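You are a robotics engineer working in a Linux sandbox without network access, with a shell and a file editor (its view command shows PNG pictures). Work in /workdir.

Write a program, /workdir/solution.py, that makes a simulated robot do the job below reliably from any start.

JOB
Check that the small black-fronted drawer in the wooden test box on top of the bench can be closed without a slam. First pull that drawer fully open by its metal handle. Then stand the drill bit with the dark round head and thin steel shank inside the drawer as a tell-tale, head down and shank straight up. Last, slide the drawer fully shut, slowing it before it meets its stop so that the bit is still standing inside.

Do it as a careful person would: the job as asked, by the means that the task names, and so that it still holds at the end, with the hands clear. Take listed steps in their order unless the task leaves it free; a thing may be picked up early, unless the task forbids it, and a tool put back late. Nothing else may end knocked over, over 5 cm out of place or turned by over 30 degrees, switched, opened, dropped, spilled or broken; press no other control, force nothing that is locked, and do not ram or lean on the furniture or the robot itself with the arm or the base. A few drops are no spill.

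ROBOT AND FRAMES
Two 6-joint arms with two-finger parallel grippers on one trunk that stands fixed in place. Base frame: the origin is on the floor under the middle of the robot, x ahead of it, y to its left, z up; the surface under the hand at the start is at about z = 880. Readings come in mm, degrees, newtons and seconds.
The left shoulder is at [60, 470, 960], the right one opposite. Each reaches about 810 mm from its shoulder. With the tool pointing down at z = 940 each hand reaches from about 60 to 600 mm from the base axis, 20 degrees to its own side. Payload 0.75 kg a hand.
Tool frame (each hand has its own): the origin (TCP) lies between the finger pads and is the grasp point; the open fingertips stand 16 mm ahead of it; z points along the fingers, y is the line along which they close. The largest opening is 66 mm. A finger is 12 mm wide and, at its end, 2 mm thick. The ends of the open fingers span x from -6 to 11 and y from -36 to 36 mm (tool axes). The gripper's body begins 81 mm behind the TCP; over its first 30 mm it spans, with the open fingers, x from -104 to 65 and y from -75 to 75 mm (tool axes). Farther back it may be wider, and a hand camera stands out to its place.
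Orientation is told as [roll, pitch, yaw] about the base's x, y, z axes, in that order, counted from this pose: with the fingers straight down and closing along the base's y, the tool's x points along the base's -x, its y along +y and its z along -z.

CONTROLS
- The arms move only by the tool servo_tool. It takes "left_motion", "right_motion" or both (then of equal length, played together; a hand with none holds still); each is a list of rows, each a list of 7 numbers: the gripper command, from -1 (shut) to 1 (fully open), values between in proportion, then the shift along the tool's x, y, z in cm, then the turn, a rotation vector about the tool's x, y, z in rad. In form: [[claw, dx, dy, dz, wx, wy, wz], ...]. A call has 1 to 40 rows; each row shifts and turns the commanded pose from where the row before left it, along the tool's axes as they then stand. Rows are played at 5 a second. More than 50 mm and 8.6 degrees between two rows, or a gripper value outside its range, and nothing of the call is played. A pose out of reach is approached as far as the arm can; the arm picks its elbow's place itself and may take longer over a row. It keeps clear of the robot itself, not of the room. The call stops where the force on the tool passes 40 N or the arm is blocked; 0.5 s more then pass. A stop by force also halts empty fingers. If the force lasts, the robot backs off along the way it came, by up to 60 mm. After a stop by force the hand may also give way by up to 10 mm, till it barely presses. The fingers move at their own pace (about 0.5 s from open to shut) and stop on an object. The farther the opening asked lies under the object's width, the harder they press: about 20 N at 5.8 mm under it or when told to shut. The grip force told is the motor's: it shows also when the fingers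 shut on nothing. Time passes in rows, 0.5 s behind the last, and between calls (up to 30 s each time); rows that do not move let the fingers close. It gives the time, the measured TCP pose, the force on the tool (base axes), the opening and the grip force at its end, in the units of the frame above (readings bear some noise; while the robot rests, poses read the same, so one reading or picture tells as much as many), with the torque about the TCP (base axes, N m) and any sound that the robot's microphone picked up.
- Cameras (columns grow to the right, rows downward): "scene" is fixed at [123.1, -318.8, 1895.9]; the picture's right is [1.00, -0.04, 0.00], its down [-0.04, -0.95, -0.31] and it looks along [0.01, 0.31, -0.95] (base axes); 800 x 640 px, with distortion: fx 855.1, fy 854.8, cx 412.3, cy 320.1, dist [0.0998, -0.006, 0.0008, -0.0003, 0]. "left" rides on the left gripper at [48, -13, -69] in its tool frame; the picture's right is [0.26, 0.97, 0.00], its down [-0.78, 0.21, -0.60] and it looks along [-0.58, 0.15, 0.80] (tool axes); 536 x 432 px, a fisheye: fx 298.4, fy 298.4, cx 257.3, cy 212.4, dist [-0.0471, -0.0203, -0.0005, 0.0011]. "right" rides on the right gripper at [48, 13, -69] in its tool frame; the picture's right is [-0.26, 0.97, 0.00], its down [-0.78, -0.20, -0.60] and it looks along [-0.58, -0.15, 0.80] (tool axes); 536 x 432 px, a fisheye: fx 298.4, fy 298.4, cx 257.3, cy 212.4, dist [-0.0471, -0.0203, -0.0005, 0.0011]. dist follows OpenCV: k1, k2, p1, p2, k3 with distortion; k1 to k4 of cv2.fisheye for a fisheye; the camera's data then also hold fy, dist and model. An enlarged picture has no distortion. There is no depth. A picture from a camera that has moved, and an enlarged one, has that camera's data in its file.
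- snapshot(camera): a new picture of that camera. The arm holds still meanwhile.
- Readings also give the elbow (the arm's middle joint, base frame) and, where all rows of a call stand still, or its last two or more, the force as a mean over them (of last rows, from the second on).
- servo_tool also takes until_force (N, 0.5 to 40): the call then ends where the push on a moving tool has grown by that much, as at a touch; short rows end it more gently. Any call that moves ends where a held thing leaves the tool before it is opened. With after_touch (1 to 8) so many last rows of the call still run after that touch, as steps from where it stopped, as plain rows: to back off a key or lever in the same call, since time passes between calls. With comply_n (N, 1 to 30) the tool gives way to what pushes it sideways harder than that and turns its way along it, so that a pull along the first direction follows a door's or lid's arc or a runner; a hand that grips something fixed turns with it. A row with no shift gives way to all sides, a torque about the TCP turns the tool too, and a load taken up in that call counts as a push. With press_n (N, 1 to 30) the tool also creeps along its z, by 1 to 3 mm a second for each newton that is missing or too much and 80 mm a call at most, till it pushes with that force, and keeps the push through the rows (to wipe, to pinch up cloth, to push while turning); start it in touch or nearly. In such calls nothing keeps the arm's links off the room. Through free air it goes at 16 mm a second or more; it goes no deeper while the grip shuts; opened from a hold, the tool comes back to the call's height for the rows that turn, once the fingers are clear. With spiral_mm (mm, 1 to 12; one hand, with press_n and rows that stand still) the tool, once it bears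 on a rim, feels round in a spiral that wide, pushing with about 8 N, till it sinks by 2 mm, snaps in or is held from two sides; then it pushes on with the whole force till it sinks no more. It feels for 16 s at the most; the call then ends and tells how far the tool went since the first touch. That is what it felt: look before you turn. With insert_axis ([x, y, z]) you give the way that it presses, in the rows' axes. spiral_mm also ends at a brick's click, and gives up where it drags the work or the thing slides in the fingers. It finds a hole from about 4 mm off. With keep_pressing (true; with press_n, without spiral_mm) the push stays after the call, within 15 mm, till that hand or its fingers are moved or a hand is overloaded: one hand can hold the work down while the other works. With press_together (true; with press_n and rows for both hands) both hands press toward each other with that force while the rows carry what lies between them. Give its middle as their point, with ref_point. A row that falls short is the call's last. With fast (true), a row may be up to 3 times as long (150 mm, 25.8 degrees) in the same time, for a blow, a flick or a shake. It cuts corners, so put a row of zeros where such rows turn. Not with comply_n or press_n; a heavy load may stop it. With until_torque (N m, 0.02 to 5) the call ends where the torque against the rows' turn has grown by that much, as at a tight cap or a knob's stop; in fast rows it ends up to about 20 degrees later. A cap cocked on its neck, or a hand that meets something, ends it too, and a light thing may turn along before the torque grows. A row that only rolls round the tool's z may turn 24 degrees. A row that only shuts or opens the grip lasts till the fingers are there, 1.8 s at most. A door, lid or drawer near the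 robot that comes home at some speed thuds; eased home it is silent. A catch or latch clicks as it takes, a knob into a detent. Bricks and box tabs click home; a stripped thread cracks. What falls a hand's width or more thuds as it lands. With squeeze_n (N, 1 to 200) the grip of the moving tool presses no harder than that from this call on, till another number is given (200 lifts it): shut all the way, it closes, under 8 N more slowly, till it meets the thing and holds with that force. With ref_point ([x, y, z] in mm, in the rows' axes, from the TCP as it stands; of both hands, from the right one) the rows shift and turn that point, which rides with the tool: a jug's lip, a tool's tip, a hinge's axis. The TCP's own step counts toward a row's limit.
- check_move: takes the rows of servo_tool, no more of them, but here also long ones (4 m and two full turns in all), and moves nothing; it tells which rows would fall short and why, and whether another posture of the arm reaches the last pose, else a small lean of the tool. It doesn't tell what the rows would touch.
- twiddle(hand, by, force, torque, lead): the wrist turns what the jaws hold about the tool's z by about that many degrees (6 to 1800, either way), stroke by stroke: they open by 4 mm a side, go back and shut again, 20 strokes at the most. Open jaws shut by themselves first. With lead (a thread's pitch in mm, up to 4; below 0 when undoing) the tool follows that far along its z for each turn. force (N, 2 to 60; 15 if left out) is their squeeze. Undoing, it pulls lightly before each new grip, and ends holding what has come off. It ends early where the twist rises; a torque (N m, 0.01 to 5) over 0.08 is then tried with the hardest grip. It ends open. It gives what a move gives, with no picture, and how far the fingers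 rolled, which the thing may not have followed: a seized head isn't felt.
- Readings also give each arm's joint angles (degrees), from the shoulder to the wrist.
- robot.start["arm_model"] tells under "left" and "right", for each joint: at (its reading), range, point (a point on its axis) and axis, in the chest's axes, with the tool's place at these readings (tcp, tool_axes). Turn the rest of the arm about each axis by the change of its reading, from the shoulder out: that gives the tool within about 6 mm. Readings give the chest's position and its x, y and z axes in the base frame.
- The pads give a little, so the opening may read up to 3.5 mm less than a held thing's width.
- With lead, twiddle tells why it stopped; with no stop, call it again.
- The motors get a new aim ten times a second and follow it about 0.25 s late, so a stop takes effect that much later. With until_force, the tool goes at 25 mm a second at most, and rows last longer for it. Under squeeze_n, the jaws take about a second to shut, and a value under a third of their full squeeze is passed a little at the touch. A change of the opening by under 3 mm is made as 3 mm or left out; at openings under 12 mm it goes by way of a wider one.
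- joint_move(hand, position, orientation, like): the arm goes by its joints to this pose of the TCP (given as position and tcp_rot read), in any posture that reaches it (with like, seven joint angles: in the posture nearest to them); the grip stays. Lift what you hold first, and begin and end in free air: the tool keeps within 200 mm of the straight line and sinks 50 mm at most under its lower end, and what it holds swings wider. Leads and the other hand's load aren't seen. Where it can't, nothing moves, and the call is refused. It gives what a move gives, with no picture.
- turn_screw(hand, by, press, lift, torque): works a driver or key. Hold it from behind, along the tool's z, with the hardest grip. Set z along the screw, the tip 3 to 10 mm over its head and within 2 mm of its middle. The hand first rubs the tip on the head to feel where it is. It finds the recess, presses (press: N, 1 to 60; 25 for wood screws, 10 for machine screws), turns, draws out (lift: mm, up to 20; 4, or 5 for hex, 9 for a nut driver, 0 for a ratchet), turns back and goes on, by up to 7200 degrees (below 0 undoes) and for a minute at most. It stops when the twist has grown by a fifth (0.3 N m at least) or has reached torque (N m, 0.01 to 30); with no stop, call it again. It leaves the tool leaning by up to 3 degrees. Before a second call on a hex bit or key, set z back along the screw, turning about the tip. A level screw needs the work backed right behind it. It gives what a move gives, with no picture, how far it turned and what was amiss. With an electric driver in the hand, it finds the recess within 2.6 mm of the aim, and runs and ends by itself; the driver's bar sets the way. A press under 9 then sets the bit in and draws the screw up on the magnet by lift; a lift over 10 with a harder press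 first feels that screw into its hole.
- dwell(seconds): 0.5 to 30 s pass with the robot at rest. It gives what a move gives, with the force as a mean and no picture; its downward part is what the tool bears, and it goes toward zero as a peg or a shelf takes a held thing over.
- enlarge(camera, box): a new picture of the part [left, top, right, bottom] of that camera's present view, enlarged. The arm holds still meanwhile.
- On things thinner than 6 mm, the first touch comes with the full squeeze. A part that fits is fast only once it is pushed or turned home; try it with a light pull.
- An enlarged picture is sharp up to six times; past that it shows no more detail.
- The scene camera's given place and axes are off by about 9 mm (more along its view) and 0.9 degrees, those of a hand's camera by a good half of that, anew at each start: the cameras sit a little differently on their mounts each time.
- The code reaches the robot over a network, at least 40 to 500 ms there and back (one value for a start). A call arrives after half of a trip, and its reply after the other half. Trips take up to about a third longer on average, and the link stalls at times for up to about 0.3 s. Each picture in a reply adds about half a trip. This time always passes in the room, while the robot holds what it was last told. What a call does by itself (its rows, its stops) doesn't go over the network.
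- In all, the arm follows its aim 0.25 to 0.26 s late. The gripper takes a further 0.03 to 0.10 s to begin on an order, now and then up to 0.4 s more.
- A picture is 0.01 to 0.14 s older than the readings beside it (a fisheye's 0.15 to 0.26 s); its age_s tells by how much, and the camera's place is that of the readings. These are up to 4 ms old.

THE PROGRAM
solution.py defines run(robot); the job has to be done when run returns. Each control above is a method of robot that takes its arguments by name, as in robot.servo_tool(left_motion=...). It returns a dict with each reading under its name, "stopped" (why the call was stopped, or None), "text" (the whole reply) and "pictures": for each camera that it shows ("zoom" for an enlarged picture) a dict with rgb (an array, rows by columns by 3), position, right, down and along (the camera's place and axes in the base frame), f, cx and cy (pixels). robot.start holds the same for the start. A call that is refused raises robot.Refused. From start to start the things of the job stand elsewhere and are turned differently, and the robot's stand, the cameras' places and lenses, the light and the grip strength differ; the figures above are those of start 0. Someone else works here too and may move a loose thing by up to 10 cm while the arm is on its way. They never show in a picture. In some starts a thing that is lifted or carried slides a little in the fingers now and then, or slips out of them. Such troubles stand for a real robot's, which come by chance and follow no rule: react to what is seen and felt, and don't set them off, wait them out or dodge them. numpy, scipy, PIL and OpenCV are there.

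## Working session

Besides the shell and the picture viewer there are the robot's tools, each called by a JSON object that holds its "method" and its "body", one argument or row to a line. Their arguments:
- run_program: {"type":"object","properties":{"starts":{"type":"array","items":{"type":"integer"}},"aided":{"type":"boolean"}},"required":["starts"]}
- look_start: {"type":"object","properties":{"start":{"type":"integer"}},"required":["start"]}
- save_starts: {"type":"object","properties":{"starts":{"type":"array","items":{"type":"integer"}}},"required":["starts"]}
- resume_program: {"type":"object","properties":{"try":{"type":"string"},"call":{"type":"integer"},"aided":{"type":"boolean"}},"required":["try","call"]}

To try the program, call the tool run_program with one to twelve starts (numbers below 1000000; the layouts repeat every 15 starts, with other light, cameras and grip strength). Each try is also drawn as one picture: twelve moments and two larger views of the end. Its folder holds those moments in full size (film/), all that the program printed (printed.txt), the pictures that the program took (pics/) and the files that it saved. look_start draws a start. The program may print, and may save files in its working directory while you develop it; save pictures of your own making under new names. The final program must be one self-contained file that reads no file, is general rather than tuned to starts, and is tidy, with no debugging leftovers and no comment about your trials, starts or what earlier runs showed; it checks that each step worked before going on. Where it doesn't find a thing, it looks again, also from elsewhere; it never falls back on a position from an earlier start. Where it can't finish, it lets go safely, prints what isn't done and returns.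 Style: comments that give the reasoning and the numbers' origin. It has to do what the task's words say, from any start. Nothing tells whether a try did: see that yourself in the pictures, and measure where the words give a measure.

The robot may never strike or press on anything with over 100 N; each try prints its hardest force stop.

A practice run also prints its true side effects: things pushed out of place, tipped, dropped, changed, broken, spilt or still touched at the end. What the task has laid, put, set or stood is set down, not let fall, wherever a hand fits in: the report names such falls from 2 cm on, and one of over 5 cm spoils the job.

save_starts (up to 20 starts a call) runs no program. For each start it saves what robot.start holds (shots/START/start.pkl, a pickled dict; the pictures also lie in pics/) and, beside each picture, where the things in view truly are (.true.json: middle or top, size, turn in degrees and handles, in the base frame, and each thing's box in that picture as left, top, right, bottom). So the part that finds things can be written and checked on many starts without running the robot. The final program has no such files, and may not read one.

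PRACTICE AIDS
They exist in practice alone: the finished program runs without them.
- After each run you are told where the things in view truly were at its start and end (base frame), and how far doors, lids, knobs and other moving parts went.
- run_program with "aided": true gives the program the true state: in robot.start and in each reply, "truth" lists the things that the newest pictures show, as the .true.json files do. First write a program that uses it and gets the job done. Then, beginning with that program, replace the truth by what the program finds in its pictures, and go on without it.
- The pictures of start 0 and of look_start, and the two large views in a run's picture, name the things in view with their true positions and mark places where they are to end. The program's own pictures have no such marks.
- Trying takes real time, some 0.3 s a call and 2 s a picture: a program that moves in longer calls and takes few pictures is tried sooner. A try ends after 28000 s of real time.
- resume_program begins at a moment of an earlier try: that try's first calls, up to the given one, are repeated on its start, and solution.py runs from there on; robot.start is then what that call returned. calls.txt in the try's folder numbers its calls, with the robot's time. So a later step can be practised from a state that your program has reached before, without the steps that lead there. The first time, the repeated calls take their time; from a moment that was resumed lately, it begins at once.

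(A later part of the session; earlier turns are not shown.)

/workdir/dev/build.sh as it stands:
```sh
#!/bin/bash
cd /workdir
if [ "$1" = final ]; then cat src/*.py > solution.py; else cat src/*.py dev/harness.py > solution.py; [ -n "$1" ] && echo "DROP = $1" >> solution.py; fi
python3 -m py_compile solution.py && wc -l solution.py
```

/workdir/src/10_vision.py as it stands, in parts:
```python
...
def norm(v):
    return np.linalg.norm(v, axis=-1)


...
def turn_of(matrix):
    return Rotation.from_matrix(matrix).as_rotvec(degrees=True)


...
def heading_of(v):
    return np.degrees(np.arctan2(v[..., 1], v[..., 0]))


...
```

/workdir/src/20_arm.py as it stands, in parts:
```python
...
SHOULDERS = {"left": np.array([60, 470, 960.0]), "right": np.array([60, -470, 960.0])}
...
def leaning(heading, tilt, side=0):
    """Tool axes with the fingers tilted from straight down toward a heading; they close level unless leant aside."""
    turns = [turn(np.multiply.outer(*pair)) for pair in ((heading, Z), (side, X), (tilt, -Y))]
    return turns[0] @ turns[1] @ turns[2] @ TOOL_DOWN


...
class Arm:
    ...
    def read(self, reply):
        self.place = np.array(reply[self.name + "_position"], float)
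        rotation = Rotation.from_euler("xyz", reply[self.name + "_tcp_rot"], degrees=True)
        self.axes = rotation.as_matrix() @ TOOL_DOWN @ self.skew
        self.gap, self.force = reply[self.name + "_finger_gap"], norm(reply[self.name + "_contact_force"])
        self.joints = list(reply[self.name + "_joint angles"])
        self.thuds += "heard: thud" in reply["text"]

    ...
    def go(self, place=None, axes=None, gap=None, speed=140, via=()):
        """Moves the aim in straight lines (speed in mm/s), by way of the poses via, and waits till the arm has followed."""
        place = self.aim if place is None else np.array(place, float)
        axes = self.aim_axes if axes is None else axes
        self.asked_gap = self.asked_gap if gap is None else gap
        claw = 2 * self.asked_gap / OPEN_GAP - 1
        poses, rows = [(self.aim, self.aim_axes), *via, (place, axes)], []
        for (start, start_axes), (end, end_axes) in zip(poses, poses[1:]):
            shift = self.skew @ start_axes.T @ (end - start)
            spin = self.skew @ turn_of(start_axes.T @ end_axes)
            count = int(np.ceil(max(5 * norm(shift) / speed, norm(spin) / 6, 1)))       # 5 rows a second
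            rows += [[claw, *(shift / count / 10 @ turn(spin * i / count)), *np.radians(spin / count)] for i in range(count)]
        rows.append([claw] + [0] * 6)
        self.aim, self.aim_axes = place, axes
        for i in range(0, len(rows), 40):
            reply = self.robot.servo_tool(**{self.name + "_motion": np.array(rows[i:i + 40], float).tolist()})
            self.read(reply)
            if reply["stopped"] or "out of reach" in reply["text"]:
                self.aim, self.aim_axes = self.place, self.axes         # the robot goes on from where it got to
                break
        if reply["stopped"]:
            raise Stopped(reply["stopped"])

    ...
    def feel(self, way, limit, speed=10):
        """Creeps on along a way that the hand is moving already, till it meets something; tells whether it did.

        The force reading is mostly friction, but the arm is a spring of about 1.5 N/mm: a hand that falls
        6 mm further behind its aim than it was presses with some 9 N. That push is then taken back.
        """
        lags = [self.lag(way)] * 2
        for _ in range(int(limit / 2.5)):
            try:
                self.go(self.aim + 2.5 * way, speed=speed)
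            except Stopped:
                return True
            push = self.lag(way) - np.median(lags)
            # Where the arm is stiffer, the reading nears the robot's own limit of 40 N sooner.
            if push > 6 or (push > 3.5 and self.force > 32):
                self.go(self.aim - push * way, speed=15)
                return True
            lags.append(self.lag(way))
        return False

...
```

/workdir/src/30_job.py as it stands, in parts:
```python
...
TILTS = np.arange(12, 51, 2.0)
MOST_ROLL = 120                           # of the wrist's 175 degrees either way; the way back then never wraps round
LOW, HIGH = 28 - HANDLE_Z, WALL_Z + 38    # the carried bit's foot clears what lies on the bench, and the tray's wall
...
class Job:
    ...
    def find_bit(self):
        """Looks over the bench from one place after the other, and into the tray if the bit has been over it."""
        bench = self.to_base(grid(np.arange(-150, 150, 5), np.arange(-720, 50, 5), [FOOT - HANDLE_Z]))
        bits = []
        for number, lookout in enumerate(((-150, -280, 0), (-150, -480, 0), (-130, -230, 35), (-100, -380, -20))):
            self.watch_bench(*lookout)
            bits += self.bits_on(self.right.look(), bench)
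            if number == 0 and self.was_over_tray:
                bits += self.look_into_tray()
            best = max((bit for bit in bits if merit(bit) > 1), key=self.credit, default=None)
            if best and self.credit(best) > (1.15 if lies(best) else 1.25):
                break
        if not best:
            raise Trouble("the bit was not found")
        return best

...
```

```bash
cd /workdir && f() { awk '/Trying again/{f=1} f' runs/040_start$1/trace.txt | grep "plan\|Try\|Giv\|held\|^place\|!!" | cut -c1-135; }; echo 15; f 15 | head -3; grep -A12 "forced drop" runs/040_start15/trace.txt | grep "bit err" | head -3; echo 157; f 157 | head -20; echo 148; f 148 | grep -v held| head; grep -B3 -A2 "!!.*force" runs/040_start148/trace.txt | cut -c1-130; echo 159; f 159 | grep -v held | head -12; echo 156; grep -B4 "!!" runs/040_start156/trace.txt | cut -c1-150
```

```text
15
Trying again: forced drop.
Trying again: the bit was not found.
Trying again: the bit was not found.
 59   bit err[196.8 -13.5 878.7] ax[ 54.8 -11.2 -12.3] head 0.57 shank 0.74 ([212.0, -273.0, 10.0], 98)
 61   bit err[190.6  22.7 858.5] ax[ 45.2  32.7 -13.2] head 0.59 shank 0.65 ([212.0, -273.0, 10.0], 98)
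 63   bit err[307.7 208.7 899.3] ax[ 0.   0.  57.3] head 0.73 shank 0.65 ([212.0, -273.0, 10.0], 98)
157
Trying again: forced drop.
plan r11.8 [  -2.7 -744.5  -68. ] h90 t30 H36 room48.5 s0
   !! 71 stopped in row 23 (right hand): the force on the tool passed its limit at 44 N (the readings are from after the stop); the com
Trying again: stopped in row 23 (right hand): the force on the tool passed its limit at 44 N (the readings are from after the stop); th
plan r13.6 [  -7.5 -732.   -77.6] h-95 t-15 H46 room48.8 s0
   !! 88 stopped in row 11 (right hand): the force on the tool passed its limit at 40 N (the readings are from after the stop); the com
Trying again: stopped in row 11 (right hand): the force on the tool passed its limit at 40 N (the readings are from after the stop); th
Trying again: the bit was not found.
plan r14.5 [  39.9 -744.2  -92.9] h-89 t-15 H46 room60.4 s0
   !! 114 stopped in row 7 (right hand): the force on the tool passed its limit at 40 N (the readings are from after the stop); the com
Trying again: stopped in row 7 (right hand): the force on the tool passed its limit at 40 N (the readings are from after the stop); the
plan r9.7 [  21.  -717.1  -68. ] h90 t30 H36 room21.2 s0
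   !! 131 stopped in row 20 (right hand): the force on the tool passed its limit at 47 N (the readings are from after the stop); the co
Trying again: stopped in row 20 (right hand): the force on the tool passed its limit at 47 N (the readings are from after the stop); th
Trying again: the bit was not found.
Giving up: there is no room for the hand at the bit. Not done: the bit does not stand in the drawer; the drawer is not shut on the bit.
148
Trying again: forced drop.
plan r8.3 [ -44.8 -230.8  -55.9] h-73 t-5 H46 room21.9 s20
plan r8.7 [ -47.2 -233.3  -53.5] h-73 t0 H46 room20.8 s20
place r8.7 [ -47.2 -233.3  -53.5] h20 t93 H46 room20.8 s20 [ -85 -190  -68]
plan r15.3 [ -79.4 -181.2  -68. ] h40 t26 H36 room54.4 s0
plan r15.2 [ -78.  -180.6  -68. ] h40 t26 H36 room53.0 s0
place r11.6 [-65.  -4. -29.] h50 t28 H36 room18.0 s0 [-65.  -4. -29.]
   !! 185 None ['heard: thud']
   !! 200 stopped in row 6 (left hand): the force on the tool passed its limit at 40 N (the readings are from after the stop); the comm
197 L feel<slide               t342 p[463.   55.2 949.4] lag[ 7.4  1.2 -7. ] r0.9 F[-15  16   0] g7.2 f33
198 L feel<slide               t344 p[463.5  55.2 949.3] lag[ 9.4  1.2 -6.9] r0.7 F[-17  16   2] g7.2 f33
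199 L feel<slide               t346 p[463.6  55.2 949.3] lag[11.8  1.2 -6.9] r0.9 F[-22  22   1] g7.2 f33
   !! 200 stopped in row 6 (left hand): the force on the tool passed its limit at 40 N (the readings are from after the stop); the
200 L feel<slide               t347 p[463.7  54.9 949.5] lag[0. 0. 0.] r0.0 F[ 3 -7  7] g7.2 f33
201 L let_handle_go<move_drawer t348 p[463.7  54.7 949.5] lag[0.  0.2 0. ] r0.1 F[ 3 -5  2] g44.5 f0
159
Trying again: forced drop.
plan r2.8 [ -42.  -354.7  -63.3] h37 t10 H46 room21.2 s0
plan r3.7 [ -46.5 -354.9  -59.2] h38 t0 H46 room20.0 s0
   !! 110 None ['right hand out of reach, approached as far as the arm can: row 12 (row 12: joint 6 at its end (1 is at the shoulder); 
   !! 112 None ['right hand out of reach, approached as far as the arm can: row 1 (row 1: joint 6 at its end (1 is at the shoulder); sh
   !! 114 None ['right hand out of reach, approached as far as the arm can: row 1 (row 1: joint 6 at its end (1 is at the shoulder); sh
   !! 116 None ['right hand out of reach, approached as far as the arm can: row 1 (row 1: joint 6 at its end (1 is at the shoulder); sh
plan r9.5 [-109.6 -222.1  -68.9] h12 t20 H46 room16.5 s0
plan r10.8 [-106.3 -228.4  -57.1] h10 t20 H46 room21.3 s0
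place r10.8 [-106.3 -228.4  -57.1] h20 t98 H46 room21.3 s0 [ -85 -190  -68]
plan r13.7 [ -83.7 -191.2  -68. ] h65 t28 H36 room36.2 s0
plan r13.5 [ -81.9 -188.7  -68. ] h65 t28 H36 room34.0 s0
156
 59 R pick_bit<take_bit        t114 p[ 362.5 -191.   936.2] lag[ 6.5  2.1 -3. ] r0.7 F[-11  -7   0] g7.3 f25
held [28.4  0.2 43.4] 31.6 H52 foot [  -6.3 -355.6  -70.8] share 0.74 [359.0, -197.0, 915.0] 1
 61 R pick_bit<take_bit        t117 p[ 363.1 -191.   961.7] lag[ 5.9  2.1 11.5] r2.0 F[ -1   0 -11] g7.1 f25
held [27.6  0.2 43.4] 30.8 H52 foot [  -7.4 -356.1  -41.5] share 1.00 [359.0, -198.0, 941.0] 2
   !! 63 stopped in row 9 (right hand): the arm was blocked (forearm on something outside); the commanded pose is now the measured one []
```

```bash
cd /workdir && awk '/Trying again/{f=1} f' runs/040_start159/trace.txt | grep -v "bit err\|feel<\|withdraw<" | cut -c1-200 | sed -n 8,34p
```

```text
plan r2.8 [ -42.  -354.7  -63.3] h37 t10 H46 room21.2 s0
 66 R hover<pick_bit           t143 p[ 261.2 -238.4  996.4] lag[-1.1  0.2 -5.6] r1.2 F[-1  1  1] g66.0 f0
plan r3.7 [ -46.5 -354.9  -59.2] h38 t0 H46 room20.0 s0
 68 R lower_to<pick_bit        t146 p[ 278.2 -223.5  942.8] lag[-0.8  1.  -5.9] r1.2 F[-10  -9  -3] g32.0 f0
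 70 R lower_to<pick_bit        t147 p[ 278.9 -220.8  925.5] lag[-3.6 -1.  -8.9] r1.6 F[3 0 6] g32.0 f0
 72 R bring<pick_bit           t150 p[ 277.9 -219.6  903.7] lag[-3.  -0.6 -8.3] r1.6 F[2 0 6] g32.0 f0
 80 R pick_bit<take_bit        t160 p[ 279.2 -220.4  896. ] lag[-4.3  0.2 -8.4] r1.5 F[-5 -6  3] g8.8 f28
held [-35.8  -2.2   4.2] -96.6 H46 foot [ -50.2 -360.3  -53.9] share 0.30 [286.0, -216.0, 890.0] 98
 82 R pick_bit<take_bit        t164 p[ 273.9 -224.1  920.8] lag[1.  3.9 6.8] r0.8 F[ 2  0 -9] g8.8 f28
held [-35.8  -2.2   4.2] -96.6 H46 foot [ -55.3 -364.   -30.6] share 0.30 [281.0, -220.0, 915.0] 96
 84 R right_fallen_bit<take_bit t166 p[ 275.7 -222.3  970.3] lag[-0.8  2.1  7.4] r0.9 F[  0   2 -10] g8.8 f28
 85 R right_fallen_bit<take_bit t169 p[295.9 -54.  985.7] lag[-2.4  2.6 -8. ] r0.8 F[ -9 -17  -6] g8.8 f28
held [-35.8  -2.2   4.2] -96.6 H46 foot [ -33.2 -193.7   35.7] share 0.23 [304.0, -50.0, 980.0] 98
 87 R right_fallen_bit<take_bit t178 p[294.3 -51.6 982.5] lag[-0.8  0.2 -4.8] r0.7 F[-1 -2 -1] g8.8 f28
 88 R lower_to<right_fallen_bit t179 p[295.4 -50.  923. ] lag[ -1.9  -1.4 -10.3] r0.9 F[1 2 6] g8.8 f28
104 R right_fallen_bit<take_bit t200 p[295.8 -48.2 896. ] lag[ -2.3  -3.2 -10.8] r1.3 F[4 5 8] g31.5 f0
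109 R raise_right_hand<take_bit t208 p[ 293.6  -52.1 1061.3] lag[-0.1  0.7  1.4] r0.4 F[ -6 -10  -9] g31.8 f0
   !! 110 None ['right hand out of reach, approached as far as the arm can: row 12 (row 12: joint 6 at its end (1 is at the shoulder); short by 3.0 mm and 6.0 degrees)']
110 R watch_bench<find_bit     t212 p[ 265.2  -71.9 1064.1] lag[0. 0. 0.] r0.0 F[11 23  8] g65.8 f0
   !! 112 None ['right hand out of reach, approached as far as the arm can: row 1 (row 1: joint 6 at its end (1 is at the shoulder); short by 11.0 mm and 6.0 degrees)']
112 R watch_bench<find_bit     t218 p[ 263.7  -71.7 1064.7] lag[0. 0. 0.] r0.0 F[ 9 22  7] g65.8 f0
   !! 114 None ['right hand out of reach, approached as far as the arm can: row 1 (row 1: joint 6 at its end (1 is at the shoulder); short by 1.0 mm and 6.0 degrees)']
114 R watch_bench<find_bit     t224 p[ 263.2  -72.3 1064.1] lag[0. 0. 0.] r0.0 F[10 24  7] g65.8 f0
   !! 116 None ['right hand out of reach, approached as far as the arm can: row 1 (row 1: joint 6 at its end (1 is at the shoulder); short by 8.0 mm and 6.0 degrees)']
116 R watch_bench<find_bit     t230 p[ 262.4  -72.5 1064.6] lag[0. 0. 0.] r0.0 F[ 8 18  6] g65.8 f0
118 R hover<see_how_it_rests   t242 p[ 273.2 -128.4 1024.9] lag[ 0.8  2.  -2.5] r2.3 F[11 13  2] g65.8 f0
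120 R hover<see_how_it_rests   t248 p[ 211.2 -103.4 1035. ] lag[  1.3   8.3 -12.6] r1.9 F[ -2 -13  -6] g65.8 f0
```

```bash
cd /workdir && python3 - <<'EOF'
p='src/20_arm.py'; s=open(p).read()
s=s.replace("""        poses, rows = [(self.aim""","""        if norm(turn_of(self.aim_axes.T @ axes)) > 115:
            # The shorter way round may lead over the end of the wrist's roll, so a long turn goes by its middle.
            middle = (self.aim + place) / 2
            via = via or [(middle, leaning(heading_of(middle - SHOULDERS[self.name]), 15))]
        poses, rows = [(self.aim""")
s=s.replace("push > 3.5 and self.force > 32","push > 3.5 and self.force > 29")
open(p,'w').write(s)
p='src/30_job.py'; s=open(p).read()
s=s.replace("# of the wrist's 175 degrees either way; the way back then never wraps round","# of the wrist's 175 degrees either way; leaning the hand takes up the rest")
s=s.replace("np.arange(-720, 50, 5)","np.arange(-650, 50, 5)")
open(p,'w').write(s)
EOF
dev/build.sh "(3, 0, 0, (0, 6))"
```

```text
1328 solution.py
```

{"method": "run_program", "body": {
  "starts": [160,161,162,166],
  "aided": true
}}

```text
start 160: the program ran to its end; ended at 458 s after 279 calls; force stops 0; side effects: none; picture: runs/041_start160/film.png
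truly, at the start (base frame, mm): test drawer middle [523.0, 110.0, 937.0], slid to 0.0 (shut 0.0, open 220.0); 26 mm cup bit middle [361.0, -149.0, 914.0], turned 75.0 degrees; runner tester switch middle [397.0, -90.0, 978.0], turned to -0.0 degrees (shut 0.0, open 90.0); runner tester zero button middle [403.0, -90.0, 920.0], slid to -0.0 (shut 0.0, open 5.0); grooved carcass middle [370.0, 452.0, 927.0], turned 180.0 degrees; branding press ram middle [469.0, -360.0, 1043.0], slid to -0.0 (shut 0.0, open 44.0); blank plaque middle [289.0, -406.0, 889.0], turned -90.0 degrees; dowels drawer middle [444.0, 44.0, 716.0], slid to 0.0 (shut 0.0, open 336.0)
truly, at the end (base frame, mm): test drawer middle [523.0, 110.0, 937.0], slid to -0.0 (shut 0.0, open 220.0); 26 mm cup bit middle [539.0, 123.0, 953.0], turned -136.0 degrees; runner tester switch middle [397.0, -90.0, 978.0], turned to -0.0 degrees (shut 0.0, open 90.0); runner tester zero button middle [403.0, -90.0, 920.0], slid to -0.0 (shut 0.0, open 5.0); blank plaque middle [289.0, -406.0, 889.0], turned -90.0 degrees; branding press ram middle [469.0, -360.0, 1043.0], slid to -0.0 (shut 0.0, open 44.0); dowels drawer middle [444.0, 44.0, 716.0], slid to 0.0 (shut 0.0, open 336.0); grooved carcass middle [370.0, 452.0, 927.0], turned 180.0 degrees; die heater switch middle [347.0, -515.0, 928.0], turned to -0.0 degrees (shut 0.0, open 90.0); branding press lever middle [473.0, -415.0, 1280.0], turned to -0.0 degrees (shut 0.0, open 80.0)
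truly, parts that move: test drawer slides from 0 (shut) to 220 (open) mm: 0 at the start, 0 to 220 on the way, -0 at the end; runner tester switch turns from 0 (shut) to 90 (open) degrees: -0 at the start, -0 to -0 on the way, -0 at the end; runner tester zero button slides from 0 (shut) to 5 (open) mm: -0 at the start, -0 to -0 on the way, -0 at the end; branding press ram slides from 0 (shut) to 44 (open) mm: -0 at the start, -0 to -0 on the way, -0 at the end; dowels drawer slides from 0 (shut) to 336 (open) mm: 0 at the start, 0 to 0 on the way, 0 at the end; die heater switch turns from 0 (shut) to 90 (open) degrees: -0 at the start, -0 to -0 on the way, -0 at the end; branding press lever turns from 0 (shut) to 80 (open) degrees: -0 at the start, -0 to -0 on the way, -0 at the end; screws drawer slides from 0 (shut) to 336 (open) mm: 0 at the start, 0 to 0 on the way, 0 at the end
Trying again: forced drop.

start 161: the program ran to its end; ended at 401 s after 159 calls; force stops 0; side effects: cup bit tipped; cup bit was dropped, not set down; 26 mm cup bit was let fall 6 cm into its place; picture: runs/041_start161/film.png
truly, at the start (base frame, mm): test drawer middle [523.0, 110.0, 937.0], slid to 0.0 (shut 0.0, open 220.0); 26 mm cup bit middle [279.0, -286.0, 914.0], turned -178.0 degrees; runner tester switch middle [397.0, -90.0, 978.0], turned to -0.0 degrees (shut 0.0, open 90.0); runner tester zero button middle [403.0, -90.0, 920.0], slid to -0.0 (shut 0.0, open 5.0); grooved carcass middle [370.0, 452.0, 927.0], turned 180.0 degrees; branding press ram middle [469.0, -360.0, 1043.0], slid to -0.0 (shut 0.0, open 44.0); dowels drawer middle [444.0, 44.0, 716.0], slid to 0.0 (shut 0.0, open 336.0); mortised block middle [590.0, 432.0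, 899.0], turned 180.0 degrees
truly, at the end (base frame, mm): test drawer middle [303.0, 110.0, 937.0], slid to 220.0 (shut 0.0, open 220.0); 26 mm cup bit middle [257.0, 127.0, 929.0], turned -77.0 degrees; test drawer tray top [319.0, 110.0, 919.0], turned -90.0 degrees; branding press ram middle [469.0, -360.0, 1043.0], slid to -0.0 (shut 0.0, open 44.0); runner tester switch middle [397.0, -90.0, 978.0], turned to -0.0 degrees (shut 0.0, open 90.0); runner tester zero button middle [403.0, -90.0, 920.0], slid to -0.0 (shut 0.0, open 5.0); die heater switch middle [347.0, -515.0, 928.0], turned to -0.0 degrees (shut 0.0, open 90.0); blank plaque middle [289.0, -511.0, 889.0], turned -90.0 degrees; branding press lever middle [473.0, -415.0, 1280.0], turned to -0.0 degrees (shut 0.0, open 80.0); grooved carcass middle [370.0, 452.0, 927.0], turned 180.0 degrees
truly, parts that move: test drawer slides from 0 (shut) to 220 (open) mm: 0 at the start, 0 to 220 on the way, 220 at the end; runner tester switch turns from 0 (shut) to 90 (open) degrees: -0 at the start, -0 to -0 on the way, -0 at the end; runner tester zero button slides from 0 (shut) to 5 (open) mm: -0 at the start, -0 to -0 on the way, -0 at the end; branding press ram slides from 0 (shut) to 44 (open) mm: -0 at the start, -0 to -0 on the way, -0 at the end; dowels drawer slides from 0 (shut) to 336 (open) mm: 0 at the start, 0 to 0 on the way, 0 at the end; die heater switch turns from 0 (shut) to 90 (open) degrees: -0 at the start, -0 to -0 on the way, -0 at the end; branding press lever turns from 0 (shut) to 80 (open) degrees: -0 at the start, -0 to -0 on the way, -0 at the end; screws drawer slides from 0 (shut) to 336 (open) mm: 0 at the start, 0 to 0 on the way, 0 at the end
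Trying again: forced drop.
Trying again: the bit was not found.
Trying again: the bit was not found.
Trying again: the bit was not found.
Trying again: the bit was not found.
Trying again: the bit was not found.
Trying again: the bit was not found.
Giving up: the bit was not found. Not done: the bit does not stand in the drawer; the drawer is not shut on the bit.

start 162: the program ran to its end; ended at 405 s after 175 calls; force stops 0; side effects: none; picture: runs/041_start162/film.png
truly, at the start (base frame, mm): test drawer middle [523.0, 160.0, 937.0], slid to 0.0 (shut 0.0, open 220.0); 26 mm cup bit middle [308.0, -256.0, 914.0], turned 130.0 degrees; runner tester switch middle [397.0, -40.0, 978.0], turned to -0.0 degrees (shut 0.0, open 90.0); runner tester zero button middle [403.0, -40.0, 920.0], slid to -0.0 (shut 0.0, open 5.0); branding press ram middle [469.0, -310.0, 1043.0], slid to -0.0 (shut 0.0, open 44.0); grooved carcass middle [370.0, 502.0, 927.0], turned 180.0 degrees; blank plaque middle [289.0, -407.0, 889.0], turned -90.0 degrees; dowels drawer middle [444.0, 94.0, 716.0], slid to 0.0 (shut 0.0, open 336.0); die heater switch middle [347.0, -465.0, 928.0], turned to -0.0 degrees (shut 0.0, open 90.0)
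truly, at the end (base frame, mm): test drawer middle [303.0, 160.0, 937.0], slid to 220.0 (shut 0.0, open 220.0); 26 mm cup bit middle [259.0, 126.0, 953.0], turned -139.0 degrees; test drawer tray top [319.0, 160.0, 919.0], turned -90.0 degrees; runner tester switch middle [397.0, -40.0, 978.0], turned to -0.0 degrees (shut 0.0, open 90.0); runner tester zero button middle [403.0, -40.0, 920.0], slid to -0.0 (shut 0.0, open 5.0); dowels drawer middle [444.0, 94.0, 716.0], slid to 0.0 (shut 0.0, open 336.0); grooved carcass middle [370.0, 502.0, 927.0], turned 180.0 degrees; branding press ram middle [469.0, -310.0, 1043.0], slid to -0.0 (shut 0.0, open 44.0)
truly, parts that move: test drawer slides from 0 (shut) to 220 (open) mm: 0 at the start, 0 to 220 on the way, 220 at the end; runner tester switch turns from 0 (shut) to 90 (open) degrees: -0 at the start, -0 to -0 on the way, -0 at the end; runner tester zero button slides from 0 (shut) to 5 (open) mm: -0 at the start, -0 to -0 on the way, -0 at the end; branding press ram slides from 0 (shut) to 44 (open) mm: -0 at the start, -0 to -0 on the way, -0 at the end; dowels drawer slides from 0 (shut) to 336 (open) mm: 0 at the start, 0 to 0 on the way, 0 at the end; die heater switch turns from 0 (shut) to 90 (open) degrees: -0 at the start, -0 to -0 on the way, -0 at the end; branding press lever turns from 0 (shut) to 80 (open) degrees: -0 at the start, -0 to -0 on the way, -0 at the end; screws drawer slides from 0 (shut) to 336 (open) mm: 0 at the start, 0 to 0 on the way, 0 at the end
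Trying again: forced drop.
Trying again: stopped in row 5 (right hand): the held thing left the tool; the commanded pose is now the measured one.
Trying again: the bit is not where it was seen.
Trying again: the bit is not where it was seen.
Trying again: the bit is not where it was seen.
Trying again: the bit is not where it was seen.
Trying again: the bit is not where it was seen.
Giving up: the bit is not where it was seen. Not done: the bit does not stand in the drawer; the drawer is not shut on the bit.

start 166: the program ran to its end; ended at 434 s after 186 calls; force stops 0; side effects: cup bit tipped; cup bit was dropped, not set down; 26 mm cup bit was let fall 5 cm into its place; picture: runs/041_start166/film.png
truly, at the start (base frame, mm): test drawer middle [523.0, 160.0, 937.0], slid to 0.0 (shut 0.0, open 220.0); 26 mm cup bit middle [261.0, -328.0, 914.0], turned 126.0 degrees; runner tester switch middle [397.0, -40.0, 978.0], turned to -0.0 degrees (shut 0.0, open 90.0); runner tester zero button middle [403.0, -40.0, 920.0], slid to -0.0 (shut 0.0, open 5.0); branding press ram middle [469.0, -310.0, 1043.0], slid to -0.0 (shut 0.0, open 44.0); blank plaque middle [289.0, -442.0, 889.0], turned -90.0 degrees; dowels drawer middle [444.0, 94.0, 716.0], slid to 0.0 (shut 0.0, open 336.0); branding press lever middle [473.0, -365.0, 1280.0], turned to -0.0 degrees (shut 0.0, open 80.0); die heater switch middle [347.0, -465.0, 928.0], turned to -0.0 degrees (shut 0.0, open 90.0)
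truly, at the end (base frame, mm): test drawer middle [303.0, 160.0, 937.0], slid to 220.0 (shut 0.0, open 220.0); 26 mm cup bit middle [263.0, 194.0, 929.0], turned 164.0 degrees; test drawer tray top [319.0, 160.0, 919.0], turned -90.0 degrees; branding press ram middle [469.0, -310.0, 1043.0], slid to -0.0 (shut 0.0, open 44.0); runner tester switch middle [397.0, -40.0, 978.0], turned to -0.0 degrees (shut 0.0, open 90.0); runner tester zero button middle [403.0, -40.0, 920.0], slid to -0.0 (shut 0.0, open 5.0); blank plaque middle [289.0, -442.0, 889.0], turned -90.0 degrees; die heater switch middle [347.0, -465.0, 928.0], turned to -0.0 degrees (shut 0.0, open 90.0); branding press lever middle [473.0, -365.0, 1280.0], turned to -0.0 degrees (shut 0.0, open 80.0)
truly, parts that move: test drawer slides from 0 (shut) to 220 (open) mm: 0 at the start, 0 to 220 on the way, 220 at the end; runner tester switch turns from 0 (shut) to 90 (open) degrees: -0 at the start, -0 to -0 on the way, -0 at the end; runner tester zero button slides from 0 (shut) to 5 (open) mm: -0 at the start, -0 to -0 on the way, -0 at the end; branding press ram slides from 0 (shut) to 44 (open) mm: -0 at the start, -0 to -0 on the way, -0 at the end; dowels drawer slides from 0 (shut) to 336 (open) mm: 0 at the start, 0 to 0 on the way, 0 at the end; branding press lever turns from 0 (shut) to 80 (open) degrees: -0 at the start, -0 to -0 on the way, -0 at the end; die heater switch turns from 0 (shut) to 90 (open) degrees: -0 at the start, -0 to -0 on the way, -0 at the end; screws drawer slides from 0 (shut) to 336 (open) mm: 0 at the start, 0 to 0 on the way, 0 at the end
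Trying again: forced drop.
Trying again: the bit was not found.
Trying again: there is no room for the hand at the bit.
Trying again: there is no room for the hand at the bit.
Trying again: the bit was not found.
Trying again: the bit was not found.
Trying again: there is no room for the hand at the bit.
Giving up: the bit was not found. Not done: the bit does not stand in the drawer; the drawer is not shut on the bit.
```

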